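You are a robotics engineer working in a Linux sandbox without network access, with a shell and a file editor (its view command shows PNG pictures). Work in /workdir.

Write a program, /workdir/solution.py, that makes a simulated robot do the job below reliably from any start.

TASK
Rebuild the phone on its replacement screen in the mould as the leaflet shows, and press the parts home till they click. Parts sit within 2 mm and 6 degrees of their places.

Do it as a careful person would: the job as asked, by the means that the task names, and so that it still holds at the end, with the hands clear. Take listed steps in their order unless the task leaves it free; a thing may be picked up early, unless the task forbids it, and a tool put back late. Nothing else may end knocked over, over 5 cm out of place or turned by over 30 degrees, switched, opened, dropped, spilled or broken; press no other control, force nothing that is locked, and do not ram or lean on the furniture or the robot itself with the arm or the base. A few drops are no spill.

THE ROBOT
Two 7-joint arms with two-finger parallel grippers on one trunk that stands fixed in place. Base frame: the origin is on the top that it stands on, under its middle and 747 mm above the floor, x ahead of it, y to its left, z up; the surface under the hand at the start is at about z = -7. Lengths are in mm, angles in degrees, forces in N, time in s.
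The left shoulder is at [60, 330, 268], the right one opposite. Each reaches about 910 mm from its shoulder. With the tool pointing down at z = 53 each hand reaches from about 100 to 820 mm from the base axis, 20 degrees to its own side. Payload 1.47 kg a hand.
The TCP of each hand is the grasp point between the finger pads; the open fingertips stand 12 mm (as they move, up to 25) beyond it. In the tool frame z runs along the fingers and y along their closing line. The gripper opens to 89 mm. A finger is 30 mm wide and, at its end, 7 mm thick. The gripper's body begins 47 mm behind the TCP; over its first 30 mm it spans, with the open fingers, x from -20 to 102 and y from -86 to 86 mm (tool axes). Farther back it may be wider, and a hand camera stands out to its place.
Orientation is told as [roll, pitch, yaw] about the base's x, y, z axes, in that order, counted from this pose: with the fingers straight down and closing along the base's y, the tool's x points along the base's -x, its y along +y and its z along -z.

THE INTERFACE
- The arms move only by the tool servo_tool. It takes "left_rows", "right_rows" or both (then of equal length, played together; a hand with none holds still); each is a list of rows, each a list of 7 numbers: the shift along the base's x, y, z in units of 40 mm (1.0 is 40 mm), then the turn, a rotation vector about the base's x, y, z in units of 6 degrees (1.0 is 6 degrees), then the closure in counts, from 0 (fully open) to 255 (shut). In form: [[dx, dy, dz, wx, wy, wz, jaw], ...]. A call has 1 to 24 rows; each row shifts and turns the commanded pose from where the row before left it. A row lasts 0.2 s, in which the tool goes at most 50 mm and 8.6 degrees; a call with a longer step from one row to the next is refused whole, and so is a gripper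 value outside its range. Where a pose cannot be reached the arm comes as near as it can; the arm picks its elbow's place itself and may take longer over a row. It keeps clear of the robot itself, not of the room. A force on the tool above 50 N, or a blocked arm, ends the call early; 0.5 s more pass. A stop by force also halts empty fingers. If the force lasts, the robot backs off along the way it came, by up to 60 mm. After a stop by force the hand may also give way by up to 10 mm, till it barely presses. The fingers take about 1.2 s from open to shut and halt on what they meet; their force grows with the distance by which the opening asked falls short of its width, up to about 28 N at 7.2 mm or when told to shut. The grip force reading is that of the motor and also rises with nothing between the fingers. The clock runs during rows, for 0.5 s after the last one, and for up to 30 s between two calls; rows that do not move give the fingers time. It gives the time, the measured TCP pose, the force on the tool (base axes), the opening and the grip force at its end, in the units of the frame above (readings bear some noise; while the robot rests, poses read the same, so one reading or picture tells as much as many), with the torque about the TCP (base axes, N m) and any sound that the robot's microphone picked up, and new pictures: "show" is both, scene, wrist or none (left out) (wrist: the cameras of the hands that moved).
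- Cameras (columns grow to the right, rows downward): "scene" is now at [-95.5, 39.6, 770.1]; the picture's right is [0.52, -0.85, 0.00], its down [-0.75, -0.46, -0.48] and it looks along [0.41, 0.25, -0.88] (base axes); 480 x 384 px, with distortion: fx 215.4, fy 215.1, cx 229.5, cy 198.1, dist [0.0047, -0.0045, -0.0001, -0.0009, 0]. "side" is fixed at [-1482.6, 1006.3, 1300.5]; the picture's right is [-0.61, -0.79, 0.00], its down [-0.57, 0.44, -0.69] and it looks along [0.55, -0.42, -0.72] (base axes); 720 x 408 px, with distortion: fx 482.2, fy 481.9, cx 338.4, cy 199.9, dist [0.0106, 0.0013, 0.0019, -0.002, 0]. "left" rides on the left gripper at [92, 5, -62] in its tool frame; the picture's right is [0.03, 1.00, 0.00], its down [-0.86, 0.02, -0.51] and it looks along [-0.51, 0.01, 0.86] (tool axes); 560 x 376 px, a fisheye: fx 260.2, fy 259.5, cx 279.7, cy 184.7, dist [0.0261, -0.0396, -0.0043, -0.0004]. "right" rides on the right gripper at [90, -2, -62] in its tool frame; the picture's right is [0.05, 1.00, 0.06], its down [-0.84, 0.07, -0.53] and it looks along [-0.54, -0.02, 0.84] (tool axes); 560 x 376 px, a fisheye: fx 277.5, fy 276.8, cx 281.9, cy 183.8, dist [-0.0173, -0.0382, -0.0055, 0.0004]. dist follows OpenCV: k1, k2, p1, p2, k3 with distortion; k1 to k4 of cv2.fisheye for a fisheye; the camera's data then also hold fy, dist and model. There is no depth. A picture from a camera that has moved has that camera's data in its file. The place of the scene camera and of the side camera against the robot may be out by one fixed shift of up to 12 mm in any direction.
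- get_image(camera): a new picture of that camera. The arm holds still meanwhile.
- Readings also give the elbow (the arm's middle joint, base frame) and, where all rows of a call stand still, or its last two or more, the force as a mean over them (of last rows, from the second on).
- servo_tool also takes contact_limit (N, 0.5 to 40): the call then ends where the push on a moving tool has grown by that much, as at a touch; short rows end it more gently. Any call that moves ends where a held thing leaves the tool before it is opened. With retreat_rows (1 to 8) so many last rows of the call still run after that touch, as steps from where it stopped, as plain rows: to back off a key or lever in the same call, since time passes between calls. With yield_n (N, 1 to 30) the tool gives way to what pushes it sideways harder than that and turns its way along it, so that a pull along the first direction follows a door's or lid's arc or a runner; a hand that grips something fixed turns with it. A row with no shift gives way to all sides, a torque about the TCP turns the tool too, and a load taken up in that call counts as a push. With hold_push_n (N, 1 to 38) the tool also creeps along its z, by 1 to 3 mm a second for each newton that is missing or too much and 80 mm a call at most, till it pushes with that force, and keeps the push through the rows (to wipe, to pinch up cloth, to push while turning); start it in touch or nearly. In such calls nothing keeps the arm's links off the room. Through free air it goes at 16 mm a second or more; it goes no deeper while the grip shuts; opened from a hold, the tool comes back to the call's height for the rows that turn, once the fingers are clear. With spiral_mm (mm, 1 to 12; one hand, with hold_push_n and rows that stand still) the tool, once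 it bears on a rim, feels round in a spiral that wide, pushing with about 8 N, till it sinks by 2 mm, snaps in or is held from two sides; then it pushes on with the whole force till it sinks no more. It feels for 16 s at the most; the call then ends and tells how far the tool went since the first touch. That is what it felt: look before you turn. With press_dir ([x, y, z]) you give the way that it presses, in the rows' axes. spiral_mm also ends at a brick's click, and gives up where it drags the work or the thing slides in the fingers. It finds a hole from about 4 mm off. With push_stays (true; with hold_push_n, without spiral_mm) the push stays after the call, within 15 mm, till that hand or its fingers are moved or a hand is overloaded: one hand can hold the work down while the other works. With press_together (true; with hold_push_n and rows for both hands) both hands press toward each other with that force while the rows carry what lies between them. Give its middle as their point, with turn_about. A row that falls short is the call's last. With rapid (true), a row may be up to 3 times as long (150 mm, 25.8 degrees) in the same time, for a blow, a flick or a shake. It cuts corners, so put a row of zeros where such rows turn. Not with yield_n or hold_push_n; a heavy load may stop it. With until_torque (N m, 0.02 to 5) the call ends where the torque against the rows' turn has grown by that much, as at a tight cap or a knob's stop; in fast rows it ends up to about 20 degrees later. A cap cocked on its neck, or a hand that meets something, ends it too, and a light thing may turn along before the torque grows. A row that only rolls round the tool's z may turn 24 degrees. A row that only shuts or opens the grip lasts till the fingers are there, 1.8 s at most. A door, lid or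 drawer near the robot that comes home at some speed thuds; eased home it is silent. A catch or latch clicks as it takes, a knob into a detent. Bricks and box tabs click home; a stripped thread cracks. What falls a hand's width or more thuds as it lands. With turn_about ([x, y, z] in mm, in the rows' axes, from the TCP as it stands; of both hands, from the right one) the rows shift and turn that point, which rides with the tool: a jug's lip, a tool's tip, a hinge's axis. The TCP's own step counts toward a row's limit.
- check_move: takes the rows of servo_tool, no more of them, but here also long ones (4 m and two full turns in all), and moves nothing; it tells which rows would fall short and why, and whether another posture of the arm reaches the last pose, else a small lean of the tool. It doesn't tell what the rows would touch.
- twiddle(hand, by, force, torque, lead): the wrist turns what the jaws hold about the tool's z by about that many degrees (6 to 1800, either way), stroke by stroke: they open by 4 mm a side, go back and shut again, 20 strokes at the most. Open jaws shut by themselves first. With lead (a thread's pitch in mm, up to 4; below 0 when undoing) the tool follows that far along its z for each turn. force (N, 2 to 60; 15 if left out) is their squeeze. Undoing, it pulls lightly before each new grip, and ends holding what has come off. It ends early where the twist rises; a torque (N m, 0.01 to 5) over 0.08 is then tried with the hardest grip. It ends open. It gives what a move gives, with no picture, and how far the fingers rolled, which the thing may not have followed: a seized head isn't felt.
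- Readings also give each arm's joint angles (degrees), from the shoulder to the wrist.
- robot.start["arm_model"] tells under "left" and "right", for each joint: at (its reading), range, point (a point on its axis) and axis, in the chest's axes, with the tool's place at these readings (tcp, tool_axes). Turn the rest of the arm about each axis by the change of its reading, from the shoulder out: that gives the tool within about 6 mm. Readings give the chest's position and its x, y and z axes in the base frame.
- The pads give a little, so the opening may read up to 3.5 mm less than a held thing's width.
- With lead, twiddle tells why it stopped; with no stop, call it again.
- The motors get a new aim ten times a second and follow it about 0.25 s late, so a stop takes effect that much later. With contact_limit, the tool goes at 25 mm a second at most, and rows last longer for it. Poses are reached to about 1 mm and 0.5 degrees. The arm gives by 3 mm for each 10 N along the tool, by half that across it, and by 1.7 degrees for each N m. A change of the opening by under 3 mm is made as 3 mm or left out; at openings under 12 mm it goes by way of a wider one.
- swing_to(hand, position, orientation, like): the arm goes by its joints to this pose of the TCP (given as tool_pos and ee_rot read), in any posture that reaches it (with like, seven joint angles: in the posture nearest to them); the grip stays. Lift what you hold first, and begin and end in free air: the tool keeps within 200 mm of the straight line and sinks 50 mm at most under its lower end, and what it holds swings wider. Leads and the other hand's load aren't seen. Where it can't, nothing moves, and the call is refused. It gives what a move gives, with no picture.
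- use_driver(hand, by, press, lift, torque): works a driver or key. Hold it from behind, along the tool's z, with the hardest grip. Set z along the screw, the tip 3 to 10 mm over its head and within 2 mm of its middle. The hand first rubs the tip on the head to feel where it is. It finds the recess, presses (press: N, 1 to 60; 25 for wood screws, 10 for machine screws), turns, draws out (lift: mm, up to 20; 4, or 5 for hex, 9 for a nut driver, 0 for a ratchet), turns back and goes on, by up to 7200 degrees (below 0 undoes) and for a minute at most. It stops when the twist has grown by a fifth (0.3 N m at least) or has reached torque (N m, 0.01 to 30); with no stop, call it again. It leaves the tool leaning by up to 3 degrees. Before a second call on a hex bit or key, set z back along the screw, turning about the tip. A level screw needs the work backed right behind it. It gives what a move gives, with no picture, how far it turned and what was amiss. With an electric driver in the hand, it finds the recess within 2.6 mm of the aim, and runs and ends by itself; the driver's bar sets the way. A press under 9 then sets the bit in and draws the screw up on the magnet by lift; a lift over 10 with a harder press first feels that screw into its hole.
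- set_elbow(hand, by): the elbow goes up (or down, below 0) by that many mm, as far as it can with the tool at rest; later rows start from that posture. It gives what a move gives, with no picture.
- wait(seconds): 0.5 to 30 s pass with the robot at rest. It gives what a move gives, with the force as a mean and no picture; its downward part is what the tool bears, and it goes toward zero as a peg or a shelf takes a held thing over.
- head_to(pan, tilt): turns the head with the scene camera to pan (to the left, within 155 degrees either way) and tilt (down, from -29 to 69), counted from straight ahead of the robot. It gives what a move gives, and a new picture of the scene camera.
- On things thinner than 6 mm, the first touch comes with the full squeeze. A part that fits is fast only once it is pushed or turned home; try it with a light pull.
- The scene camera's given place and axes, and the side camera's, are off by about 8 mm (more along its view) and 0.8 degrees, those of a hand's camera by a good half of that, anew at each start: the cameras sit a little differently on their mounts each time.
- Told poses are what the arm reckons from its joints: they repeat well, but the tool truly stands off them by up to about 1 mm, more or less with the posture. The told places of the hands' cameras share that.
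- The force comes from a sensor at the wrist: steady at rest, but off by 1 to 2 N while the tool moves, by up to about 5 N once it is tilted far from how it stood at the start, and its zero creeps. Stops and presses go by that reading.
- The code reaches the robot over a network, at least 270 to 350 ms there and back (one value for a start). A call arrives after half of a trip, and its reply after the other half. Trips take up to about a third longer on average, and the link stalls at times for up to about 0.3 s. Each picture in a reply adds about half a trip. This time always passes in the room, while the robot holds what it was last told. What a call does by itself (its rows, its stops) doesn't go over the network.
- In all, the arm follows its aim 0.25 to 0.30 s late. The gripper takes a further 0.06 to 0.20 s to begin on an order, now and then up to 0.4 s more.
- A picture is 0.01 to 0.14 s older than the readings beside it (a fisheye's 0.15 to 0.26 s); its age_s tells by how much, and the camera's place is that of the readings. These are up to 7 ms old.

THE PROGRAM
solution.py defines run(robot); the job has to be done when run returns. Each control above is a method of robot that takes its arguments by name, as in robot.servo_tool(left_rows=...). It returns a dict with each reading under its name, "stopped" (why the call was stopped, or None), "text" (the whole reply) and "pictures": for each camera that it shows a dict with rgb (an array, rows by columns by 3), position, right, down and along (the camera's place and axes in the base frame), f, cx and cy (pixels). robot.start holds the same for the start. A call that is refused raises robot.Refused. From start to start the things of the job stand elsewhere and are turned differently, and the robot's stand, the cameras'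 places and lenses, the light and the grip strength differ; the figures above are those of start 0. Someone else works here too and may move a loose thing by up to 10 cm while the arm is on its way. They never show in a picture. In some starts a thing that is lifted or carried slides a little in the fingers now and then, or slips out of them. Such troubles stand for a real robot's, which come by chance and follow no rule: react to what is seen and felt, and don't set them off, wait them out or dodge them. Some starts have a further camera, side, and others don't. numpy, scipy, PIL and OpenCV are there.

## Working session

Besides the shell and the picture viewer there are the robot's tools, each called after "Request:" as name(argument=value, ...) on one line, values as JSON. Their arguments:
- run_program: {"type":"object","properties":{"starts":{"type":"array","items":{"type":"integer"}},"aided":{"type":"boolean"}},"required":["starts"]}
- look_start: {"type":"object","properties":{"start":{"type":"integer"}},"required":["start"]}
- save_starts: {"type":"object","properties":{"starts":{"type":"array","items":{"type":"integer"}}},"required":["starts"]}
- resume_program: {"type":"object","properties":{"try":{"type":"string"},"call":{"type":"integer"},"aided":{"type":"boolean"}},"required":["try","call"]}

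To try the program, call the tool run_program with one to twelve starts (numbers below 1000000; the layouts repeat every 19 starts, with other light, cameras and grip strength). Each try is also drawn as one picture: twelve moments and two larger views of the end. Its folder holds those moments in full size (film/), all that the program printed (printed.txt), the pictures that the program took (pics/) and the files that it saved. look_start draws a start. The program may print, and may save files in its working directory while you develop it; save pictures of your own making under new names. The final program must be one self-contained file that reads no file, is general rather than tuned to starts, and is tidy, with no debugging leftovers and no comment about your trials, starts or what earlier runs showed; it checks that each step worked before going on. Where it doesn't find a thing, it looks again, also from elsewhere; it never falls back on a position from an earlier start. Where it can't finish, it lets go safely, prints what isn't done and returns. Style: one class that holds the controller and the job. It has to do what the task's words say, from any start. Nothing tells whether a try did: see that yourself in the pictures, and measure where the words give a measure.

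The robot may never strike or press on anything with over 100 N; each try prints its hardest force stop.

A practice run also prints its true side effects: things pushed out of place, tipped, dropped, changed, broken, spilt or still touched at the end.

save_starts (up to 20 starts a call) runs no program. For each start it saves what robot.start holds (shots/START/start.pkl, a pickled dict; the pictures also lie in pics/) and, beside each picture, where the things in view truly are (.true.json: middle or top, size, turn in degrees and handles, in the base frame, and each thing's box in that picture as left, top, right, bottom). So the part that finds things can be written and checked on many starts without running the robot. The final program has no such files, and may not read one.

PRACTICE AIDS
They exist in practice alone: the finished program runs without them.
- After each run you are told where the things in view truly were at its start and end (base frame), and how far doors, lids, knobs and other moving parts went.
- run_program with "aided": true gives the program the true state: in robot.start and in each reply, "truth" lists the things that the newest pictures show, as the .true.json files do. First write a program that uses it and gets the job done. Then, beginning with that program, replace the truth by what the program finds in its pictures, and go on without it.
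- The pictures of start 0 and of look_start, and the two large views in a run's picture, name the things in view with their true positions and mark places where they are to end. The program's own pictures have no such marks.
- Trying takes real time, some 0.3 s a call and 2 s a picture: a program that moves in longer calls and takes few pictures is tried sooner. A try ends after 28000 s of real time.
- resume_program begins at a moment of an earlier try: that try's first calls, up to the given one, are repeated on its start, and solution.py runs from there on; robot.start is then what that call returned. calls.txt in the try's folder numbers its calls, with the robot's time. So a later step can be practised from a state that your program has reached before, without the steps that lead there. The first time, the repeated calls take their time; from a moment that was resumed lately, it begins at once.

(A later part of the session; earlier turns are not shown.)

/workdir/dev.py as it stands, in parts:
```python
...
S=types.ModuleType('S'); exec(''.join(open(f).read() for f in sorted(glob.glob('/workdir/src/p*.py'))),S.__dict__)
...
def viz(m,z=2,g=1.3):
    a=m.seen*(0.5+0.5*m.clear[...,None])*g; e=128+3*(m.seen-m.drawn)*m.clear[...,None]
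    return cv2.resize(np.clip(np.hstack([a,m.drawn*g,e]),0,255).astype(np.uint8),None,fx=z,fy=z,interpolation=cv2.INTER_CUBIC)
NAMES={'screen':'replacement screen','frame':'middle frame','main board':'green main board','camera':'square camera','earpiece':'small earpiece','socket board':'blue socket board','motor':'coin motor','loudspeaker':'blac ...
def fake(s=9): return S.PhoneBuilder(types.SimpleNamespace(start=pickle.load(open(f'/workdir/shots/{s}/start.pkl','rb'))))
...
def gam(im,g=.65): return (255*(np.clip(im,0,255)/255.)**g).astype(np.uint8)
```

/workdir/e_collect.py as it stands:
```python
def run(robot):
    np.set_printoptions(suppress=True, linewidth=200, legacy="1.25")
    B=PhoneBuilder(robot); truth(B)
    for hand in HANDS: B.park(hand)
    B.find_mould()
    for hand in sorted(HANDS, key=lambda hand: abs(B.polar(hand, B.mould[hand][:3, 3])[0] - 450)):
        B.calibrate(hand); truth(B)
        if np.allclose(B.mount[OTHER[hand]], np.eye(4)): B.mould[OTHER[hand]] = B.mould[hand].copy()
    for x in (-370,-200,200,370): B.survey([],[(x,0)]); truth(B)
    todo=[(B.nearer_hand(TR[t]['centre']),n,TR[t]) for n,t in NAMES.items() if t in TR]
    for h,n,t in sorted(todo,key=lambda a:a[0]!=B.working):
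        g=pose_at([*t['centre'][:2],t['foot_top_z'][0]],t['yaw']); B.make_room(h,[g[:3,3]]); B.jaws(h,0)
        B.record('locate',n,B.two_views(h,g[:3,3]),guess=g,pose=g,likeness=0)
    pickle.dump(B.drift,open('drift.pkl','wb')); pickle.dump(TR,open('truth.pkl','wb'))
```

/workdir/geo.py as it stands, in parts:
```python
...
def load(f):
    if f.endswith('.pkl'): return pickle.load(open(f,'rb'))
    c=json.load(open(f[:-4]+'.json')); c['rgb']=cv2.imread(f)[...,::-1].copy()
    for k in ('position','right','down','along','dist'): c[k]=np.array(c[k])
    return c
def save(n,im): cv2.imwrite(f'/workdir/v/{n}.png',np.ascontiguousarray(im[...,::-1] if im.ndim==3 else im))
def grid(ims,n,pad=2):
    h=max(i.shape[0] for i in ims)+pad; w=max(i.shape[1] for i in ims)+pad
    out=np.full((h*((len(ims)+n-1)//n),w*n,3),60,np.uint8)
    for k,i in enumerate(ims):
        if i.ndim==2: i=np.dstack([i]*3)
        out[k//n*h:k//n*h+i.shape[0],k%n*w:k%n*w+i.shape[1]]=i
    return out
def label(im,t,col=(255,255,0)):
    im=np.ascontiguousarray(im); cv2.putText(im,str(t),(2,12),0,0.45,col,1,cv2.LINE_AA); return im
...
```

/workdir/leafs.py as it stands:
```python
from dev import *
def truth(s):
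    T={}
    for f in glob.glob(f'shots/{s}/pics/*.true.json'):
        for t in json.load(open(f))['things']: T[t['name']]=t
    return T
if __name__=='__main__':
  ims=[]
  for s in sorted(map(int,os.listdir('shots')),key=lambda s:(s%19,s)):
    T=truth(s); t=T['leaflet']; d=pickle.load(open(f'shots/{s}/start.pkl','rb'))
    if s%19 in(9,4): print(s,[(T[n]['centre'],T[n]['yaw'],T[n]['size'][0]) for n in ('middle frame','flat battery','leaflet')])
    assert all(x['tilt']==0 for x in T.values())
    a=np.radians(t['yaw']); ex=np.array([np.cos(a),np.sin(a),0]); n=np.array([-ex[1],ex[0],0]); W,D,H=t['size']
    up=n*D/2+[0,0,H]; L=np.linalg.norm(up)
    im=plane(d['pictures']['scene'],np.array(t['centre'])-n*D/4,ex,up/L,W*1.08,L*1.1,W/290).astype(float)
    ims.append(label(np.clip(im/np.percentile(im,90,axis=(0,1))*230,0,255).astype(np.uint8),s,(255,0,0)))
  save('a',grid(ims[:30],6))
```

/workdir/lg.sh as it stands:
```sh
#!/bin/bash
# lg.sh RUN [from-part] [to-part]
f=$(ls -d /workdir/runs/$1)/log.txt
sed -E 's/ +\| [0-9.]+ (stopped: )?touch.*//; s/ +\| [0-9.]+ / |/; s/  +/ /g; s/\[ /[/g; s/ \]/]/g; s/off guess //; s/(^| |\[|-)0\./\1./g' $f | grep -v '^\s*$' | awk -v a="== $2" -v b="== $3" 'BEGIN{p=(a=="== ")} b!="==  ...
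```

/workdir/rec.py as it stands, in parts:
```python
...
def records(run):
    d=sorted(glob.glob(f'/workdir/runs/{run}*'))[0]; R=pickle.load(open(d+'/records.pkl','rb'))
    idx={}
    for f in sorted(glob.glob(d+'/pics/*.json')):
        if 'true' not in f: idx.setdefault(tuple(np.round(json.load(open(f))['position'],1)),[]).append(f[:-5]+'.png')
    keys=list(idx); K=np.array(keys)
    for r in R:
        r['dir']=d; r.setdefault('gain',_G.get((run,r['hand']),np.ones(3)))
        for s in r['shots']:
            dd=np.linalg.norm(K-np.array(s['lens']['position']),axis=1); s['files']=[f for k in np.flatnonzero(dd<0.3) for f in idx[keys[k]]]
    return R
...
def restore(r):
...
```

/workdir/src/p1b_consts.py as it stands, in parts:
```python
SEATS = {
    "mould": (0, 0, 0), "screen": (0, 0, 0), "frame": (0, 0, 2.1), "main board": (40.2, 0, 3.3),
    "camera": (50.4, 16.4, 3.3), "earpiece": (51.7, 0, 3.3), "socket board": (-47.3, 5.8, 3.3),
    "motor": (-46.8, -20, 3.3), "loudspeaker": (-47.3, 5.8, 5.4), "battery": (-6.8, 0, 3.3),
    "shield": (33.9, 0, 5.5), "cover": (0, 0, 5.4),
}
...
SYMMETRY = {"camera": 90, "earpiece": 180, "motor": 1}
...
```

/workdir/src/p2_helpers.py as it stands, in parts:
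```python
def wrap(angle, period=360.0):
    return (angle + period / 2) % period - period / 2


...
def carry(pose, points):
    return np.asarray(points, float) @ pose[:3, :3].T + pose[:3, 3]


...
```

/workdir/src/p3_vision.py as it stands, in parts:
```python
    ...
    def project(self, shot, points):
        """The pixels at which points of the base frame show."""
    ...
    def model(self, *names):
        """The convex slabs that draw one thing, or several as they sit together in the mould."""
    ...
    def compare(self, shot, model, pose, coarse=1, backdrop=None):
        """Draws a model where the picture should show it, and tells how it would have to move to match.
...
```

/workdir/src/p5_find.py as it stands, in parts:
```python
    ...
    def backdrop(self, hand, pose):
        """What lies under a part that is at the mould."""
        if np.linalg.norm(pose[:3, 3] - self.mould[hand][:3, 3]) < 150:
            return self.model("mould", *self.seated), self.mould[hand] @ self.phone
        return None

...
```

```bash
cd /workdir && cat > fin.py <<'EOF'
# last true pose of each part against its seat (frame truth as origin)
from dev import *
for pat in sys.argv[1:]:
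  for d in sorted(glob.glob(f'/workdir/runs/{pat}*')):
    R=pickle.load(open(d+'/records.pkl','rb')); T={}
    for r in R:
        for t in r['truth'] or []: T[t['name']]=t
    M=R[-1]['mould']; k=R[-1]['scale']; f=T.get('middle frame'); o=[]
    if not f: continue
    for n,tn in NAMES.items():
        if tn in T:
            t=T[tn]; p=S.carry(np.linalg.inv(M),t['centre'])-np.array(S.SEATS[n])*k; y=S.wrap(t['yaw']-f['yaw'],S.SYMMETRY.get(n,360))
            o.append('%s%s(%.0f,%.0f,%.0f,%.0f%s)'%('!' if np.hypot(*p[:2])>2.5 or abs(y)>5 or t['tilt']>3 else '',n[:4],p[0],p[1],t['foot_top_z'][0]-M[2,3]-S.SEATS[n][2]*k,y,',t%d'%t['tilt'] if t['tilt'] else ''))
    print(d.split('/')[-1],' '.join(o).replace('-0','0'))
EOF
python3 fin.py 036; for s in 0 3 13 18 2; do echo "--- $s"; ./lg.sh 036_start$s camera earpiece | head -${N:-22}; done
```

```text
036_start0 scre(0,0,0,0) fram(0,0,0,0) main(0,1,1,1) came(0,1,1,-3) earp(0,1,1,0) sock(0,1,1,3) moto(0,0,1,0) loud(0,1,1,1) batt(0,0,1,0) shie(0,1,1,1) cove(0,0,1,1)
036_start13 scre(0,-1,0,0) fram(0,-1,1,0) main(0,0,0,2) came(0,0,0,0) earp(1,0,0,0) sock(0,-1,2,-1) moto(1,0,0,0) loud(0,-1,3,1,t1) batt(0,0,0,1) shie(1,0,1,1) cove(0,-1,1,1,t1)
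036_start18 scre(0,-1,0,0) fram(0,-1,0,0) main(0,0,1,0) !came(-432,-110,-9,8) earp(0,0,1,-3) sock(0,0,1,2) moto(1,0,1,0) loud(0,0,1,0) batt(0,0,1,0) shie(0,0,0,0) cove(0,-1,1,0)
036_start2 scre(0,0,0,0) fram(0,0,1,0) main(0,0,1,1) came(1,0,1,2) !earp(1,-3,1,1,t9) sock(0,1,1,1) moto(0,1,1,0) loud(0,1,1,0) batt(0,0,1,0) !shie(-129,-1,-26,0) cove(0,1,2,0)
036_start3 scre(-1,0,0,0) fram(-1,0,1,0) main(0,0,1,0) came(0,0,1,0) earp(0,0,1,-3) sock(-1,0,1,0) moto(0,0,1,0) loud(-1,0,1,0) batt(0,0,1,0) shie(-1,1,2,0) cove(-1,0,1,0)
036_start9 scre(1,1,0,-1) fram(1,1,0,0) main(1,0,0,-1) came(1,1,0,0) earp(0,1,0,-1) sock(1,0,0,-1) moto(1,0,0,0) loud(1,0,1,0) batt(0,0,0,-1) shie(1,1,1,1) cove(1,1,0,-1)
--- 0
== camera 486.2
 locate camera left [.93, .88] [1.1 1.6 1. . -. -2.9] z -5.94
 way left (0, 0, 0, 0, 0, 4.3, .0, 0) 3.1 r 425 267
 last look .52 1.0 [.14 -.03 -.01] grip False [.76 .16 .81] 10.6 10.4 [.1 .3 .]
 held .06 .66 [-.42 -.04 -. . -. .01] phone [.06 .08 .08] put 3 False [-.18 -.18 .76] fall 3.5
 locate camera left [.85, .75] [-.5 .9 .8 . -. -.5] z 5.05
 offset [-.28 .71 1.77 -. . -.59] phone [-.03 .12 .13]
 touch 1.68 |heard: snap
pressed [-2. . 14.] [-.67 .65 -.22] True
 locate camera left [.83, .78] [.1 .2 -.7 . . 2.5] z 4.42
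 offset [-.3 .64 1.14 -. . 1.87] phone [.03 .14 .14]
 touch .41 pressed [-. . .] [.19 .33 .41] True
 locate camera left [.9, .79] [-. -.4 -1.1 . . -9.4] z 3.42
 offset [-.12 .36 .14 -. . -7.55] phone [-.03 .11 .18]
--- 3
== camera 472.8
 locate camera left [.89, .83] [.5 -.3 -.3 -. -. -10.1] z -7.56
 way left (0, 0, 90, 0, 0, 4.4, .0, 0) 4.6 r 328 296
 last look .38 1.0 [-.22 -.05 .] Trying again: the camera has been moved.
 locate camera left [.89, .86] [.2 -.1 -.1 -. -. -.7] z -7.65
 way left (0, 0, 90, 0, 0, 4.4, .0, 0) 4.6 r 328 296
 last look .49 1.0 [.02 .04 -.] grip False [-.53 -.44 .5] 11.0 10.9 [-.3 -.3 2.5]
 held .01 .73 [.75 .01 .02 .01 2.06 -.] phone [-.05 .05 .02] put 0 False [.11 -.18 -.55] fall 3.9
 locate camera left [.78, .6] [-.6 .1 .2 . -. .] z 4.6
 offset [-.31 .05 1.2 -.01 .01 -.06] phone [-.22 .02 .07]
 touch 1.32 |heard: snap
pressed [-1. 1. 8.] [-.07 .41 -.08] True
 locate camera left [.87, .78] [.4 -.1 -.6 . . 2.6] z 4.05
 offset [-.13 .08 .65 -.01 .01 2.49] phone [-.14 .08 .06]
--- 13
== camera 601.0
 locate camera right [.85, .89] [.5 .1 1.4 . -. 50.9] z -4.51
 way right (0, 0, 180, 0, 0, 4.4, .0, 0) 2.2 r 328 529
 last look .7 1.0 [-.07 .13 -.01] grip False [-.35 .28 .26] 10.9 10.8 [.3 -.7 .]
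 held -.24 .72 [-1.67 . -.04 -. -. .] phone [.06 .09 .08] put 0 True [-.15 .93 .29] fall 4.2
 locate camera right [.7, .58, .3, .48, .72, .63] [-1.1 -.5 2. -. . 83.1] z 6.37
 offset [-.29 -.13 2.99 -. . -6.53] phone [.04 -.13 -.17]
 touch 2.37 |heard: snap
pressed [-1. -1. 10.] [-.81 .01 .97] True
 locate camera right [.73, .33, .37, .62, .56, .63] [-.4 .4 -.5 -. . -1.] z 5.87
 offset [-.61 -.26 2.49 -. . -7.55] phone [.02 -.16 -.19]
 touch 1.26 pressed [. . 1.] [-.33 -.06 1.26] True
 locate camera right [.7, .35, .35, .08, .73, .63] [.3 .1 . . . 90.5] z 5.92
 offset [-.7 -.25 2.55 -. . -7.03] phone [.05 -.1 -.24]
 touch 1.47 pressed [. -. .] [.51 .42 1.47] True
 locate camera right [.74, .35, .39, .3, .74, .64] [-.1 .2 .1 . . -82.4] z 5.97
 offset [-.51 -.19 2.6 -. . .54] phone [.04 -.18 -.23]
 touch 1.46 pressed [. . 1.] [.65 .63 1.46] True
 locate camera right [.67, .44, .36, .05, .76, .61] [.3 .2 -.4 . . -3.9] z 5.53
 offset [-.74 -.04 2.16 -. .01 -3.33] phone [.06 -.14 -.23]
 touch 1.35 pressed [-. . 1.] [.22 .51 1.35] True
 locate camera right [.58, .33, .37, .07, .75, .63] [-.3 -. .3 . . -.7] z 5.89
--- 18
== camera 514.1
 locate camera left [.72, .65, .71, .01, .71, .14] [1.9 2.6 .3 . -. 9.] z -6.79
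 way left (0, 180, 0, -24, 3, 5.4, .0, 24) 11.0 r 121 442
 last look .1 1.0 [-.26 .17 .03] Trying again: the camera has been moved.
 locate camera left [.72, .61, .71, .0, .71, .01] [.3 . .3 . -. 1.2] z -6.45
 way left (0, 180, 0, -24, 3, 5.4, .0, 24) 11.0 r 121 442
 last look .11 1.0 [-.24 .14 .01] Trying again: the camera has been moved.
 locate camera left [.71, .6, .72, .15, .67, -.01] [-.2 .1 -.2 -. -. 4.2] z -6.62
 way left (0, 180, 0, -24, 0, 4.5, .0, 24) 10.0 r 120 441
 last look .08 1.0 [-.15 .13 -.] Trying again: the camera has been moved.
 locate camera left [.71, .59, .72, .17, .72, -.01] [-.1 -.1 -.3 . -. -.1] z -6.93
 way left (0, 180, 0, -24, 0, 4.5, .0, 24) 10.0 r 120 441
 last look -.05 1.0 [-.4 .06 .] Trying again: the camera has been moved.
 locate camera left [.7, .61, .71, .14, .64, -.0] [.6 .2 .7 . -. -6.2] z -6.23
 way left (0, 180, 0, -24, 3, 5.4, .0, 24) 11.0 r 121 442
 last look .1 1.0 [-.12 .15 .03] Trying again: the camera has been moved.
 locate camera left [.7, .61, .7, .03, .68, .03] [.1 -.1 . . -. 6.1] z -6.19
 way left (0, 180, 0, -24, 0, 4.5, .0, 24) 10.0 r 121 441
 last look .11 1.0 [-.06 .16 -.] Trying again: the camera has been moved.
 locate camera left [.7, .61, .7, .01, .67, -.04] [. -. -. . -. .1] z -6.21
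 way left (0, 180, 0, -24, 0, 4.5, .0, 24) 10.0 r 121 441
 last look .19 1.0 [.13 .18 .01] Trying again: the camera has been moved.
--- 2
== camera 466.9
 locate camera right [.84, .83] [.6 -2. 1.2 . -. -24.9] z -5.56
 way right (0, 0, 0, 0, 0, 4.3, .0, 0) 3.2 r 579 270
 last look .27 1.0 [-.07 .05 -.02] Trying again: the camera has been moved.
 locate camera right [.82, .79] [.1 -.1 .1 -. . -1.1] z -5.47
 way right (0, 0, 0, 0, 0, 4.3, .0, 0) 3.2 r 579 270
 last look .39 1.0 [-.33 .1 -.01] Trying again: the camera has been moved.
 locate camera right [.85, .79] [-. -.1 -. -. -. -.2] z -5.5
 way right (0, 0, 0, 0, 0, 4.3, .0, 0) 3.2 r 579 270
 last look .36 1.0 [-.23 .06 -.01] Trying again: the camera has been moved.
 locate camera right [.83, .77] [-.2 .1 .1 . -. .4] z -5.38
 way right (0, 0, 0, 0, 0, 4.3, .0, 0) 3.2 r 579 270
 last look .33 1.0 [-.27 .17 -.02] Trying again: the camera has been moved.
 locate camera right [.8, .74] [-. . . . . .3] z -5.37
 way right (0, 0, 0, 0, 0, 4.3, .0, 0) 3.2 r 579 270
 last look .4 1.0 [-.17 .12 -.01] Trying again: the camera has been moved.
 locate camera right [.81, .74] [-. . -.1 -. -. -1.3] z -5.45
 way right (0, 0, 0, 0, 0, 4.3, .0, 0) 3.2 r 579 270
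 last look .33 1.0 [-.12 -.02 -.01] Trying again: the camera has been moved.
 locate camera right [.81, .77] [.2 .1 -.4 -. . .3] z -5.83
 way right (0, 0, 0, 0, 0, 4.3, .0, 0) 3.2 r 579 270
 last look .31 1.0 [.08 -.01 -.02] Trying again: the camera has been moved.
```

```bash
cd /workdir && cat > u16.py <<'EOF'
from rec import *
n=sys.argv[1]; ims=[]; z=float(sys.argv[2])
for run in sys.argv[3:]:
    R=[r for r in records(run) if r['name']==n]
    sel=[next((r for r in R if r['tag']==t),None) for t in ('pre','held')]+[[r for r in R if r['tag']=='locate'][-1]]
    for r in sel:
        if r is None: ims.append(np.zeros((5,5,3),np.uint8)); continue
        B,shots=restore(r); P=r['guess'] if r['tag']=='held' else r['pose']
        m=B.compare(shots[0],B.model(n),P,1,B.backdrop(r['hand'],P)); im=viz(m,z,1.8); ims.append(label(im[:,:im.shape[1]*2//3],'%s %.2f'%(r['tag'],m.likeness)))
save('a',grid(ims,3))
EOF
python3 u16.py camera 4 036_start9 036_start13 036_start18 036_start2 036_start3
```

```text
(no output)
```

View /workdir/v/a.png

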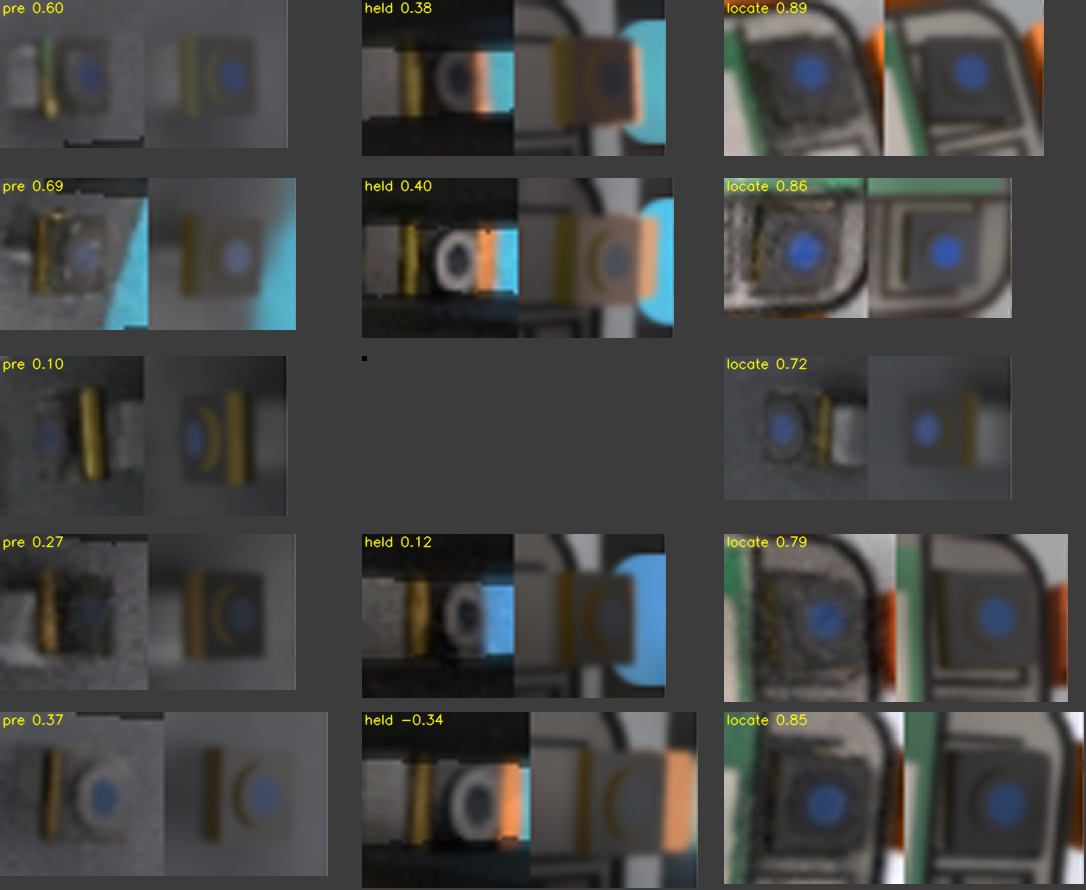

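```bash
cd /workdir && cat > u17.py <<'EOF'
from leafs import *
D={}
for s in sorted(map(int,os.listdir('shots'))):
    T=truth(s)
    if 'middle frame' not in T: continue
    k=T['middle frame']['size'][0]/120
    for n,t in NAMES.items():
        if t in T: D.setdefault(n,[]).append(np.r_[T[t]['size'],np.diff(T[t]['foot_top_z']),T[t]['foot_top_z'][0]-T['middle frame']['foot_top_z'][0]]/k)
for n,v in D.items(): print(n,len(v),np.mean(v,0),np.std(v,0))
EOF
python3 u17.py; cat > u18.py <<'EOF'
from rec import *
ims=[]
for run in ['036_start9','036_start13','036_start18','036_start2','036_start3','036_start0']:
    R=[r for r in records(run) if r['name']=='camera']
    for r in [[r for r in R if r['tag']==t][:1] for t in ('pre','held')]:
        if r:
            B,(s,)=restore(r[0]); P=r[0]['guess']; u=B.project(s,P[:3,3]+[0,0,2.5]).astype(int)
            ims.append(cv2.resize(gam(s.rgb[u[1]-18:u[1]+18,u[0]-18:u[0]+18]*1.5),None,fx=8,fy=8,interpolation=cv2.INTER_CUBIC))
save('a',grid(ims,4))
EOF
python3 u18.py
```

```text
screen 31 [120.    57.06   2.     2.39   0.  ] [0.   0.29 0.03 0.46 0.  ]
frame 31 [120.    57.06   3.39   3.65   0.  ] [0.   0.29 0.43 0.47 0.  ]
main board 31 [31.37 51.27  2.    2.13  0.02] [0.21 0.4  0.03 0.33 0.9 ]
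camera 31 [10.56 10.56  5.01  5.01  0.02] [0.36 0.36 0.09 0.09 0.9 ]
earpiece 29 [ 7.02 13.48  3.01  3.01 -0.01] [0.12 0.3  0.05 0.05 0.91]
socket board 31 [17.41 34.73  2.    2.04  0.02] [0.24 0.3  0.03 0.19 0.9 ]
motor 26 [ 9.83  9.83  3.01  3.08 -0.05] [0.35 0.35 0.05 0.28 0.94]
loudspeaker 31 [17.41 32.76  3.01  2.97  0.02] [0.24 0.31 0.05 0.18 0.9 ]
battery 31 [58.06 46.46  4.32  4.27  0.02] [0.28 0.37 0.4  0.43 0.9 ]
shield 31 [18.41 50.27  2.    1.94  0.02] [0.22 0.41 0.03 0.25 0.9 ]
cover 31 [120.    57.06   4.32   4.17  -3.13] [0.   0.29 0.4  0.36 0.33]
```

View /workdir/v/a.png

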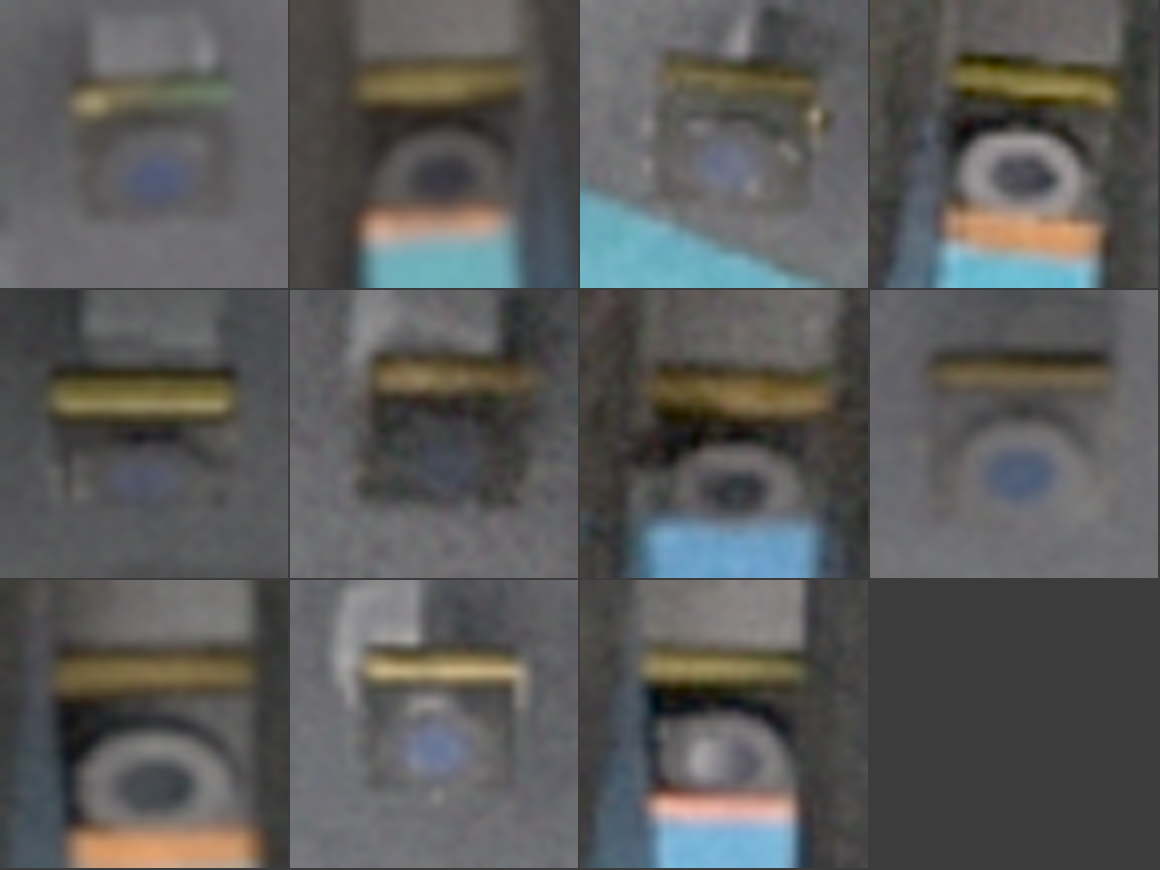

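```bash
cd /workdir && wc -l src/*.py
```

```text
   12 src/p0_head.py
  121 src/p1_models.py
   47 src/p1b_consts.py
  109 src/p2_helpers.py
  301 src/p3_vision.py
  221 src/p4_motion.py
  192 src/p5_find.py
  340 src/p6_job.py
 1343 total
```

```bash
cd /workdir && cat src/p0.py src/p1.py
```

```text
cat: src/p0.py: No such file or directory
cat: src/p1.py: No such file or directory
```

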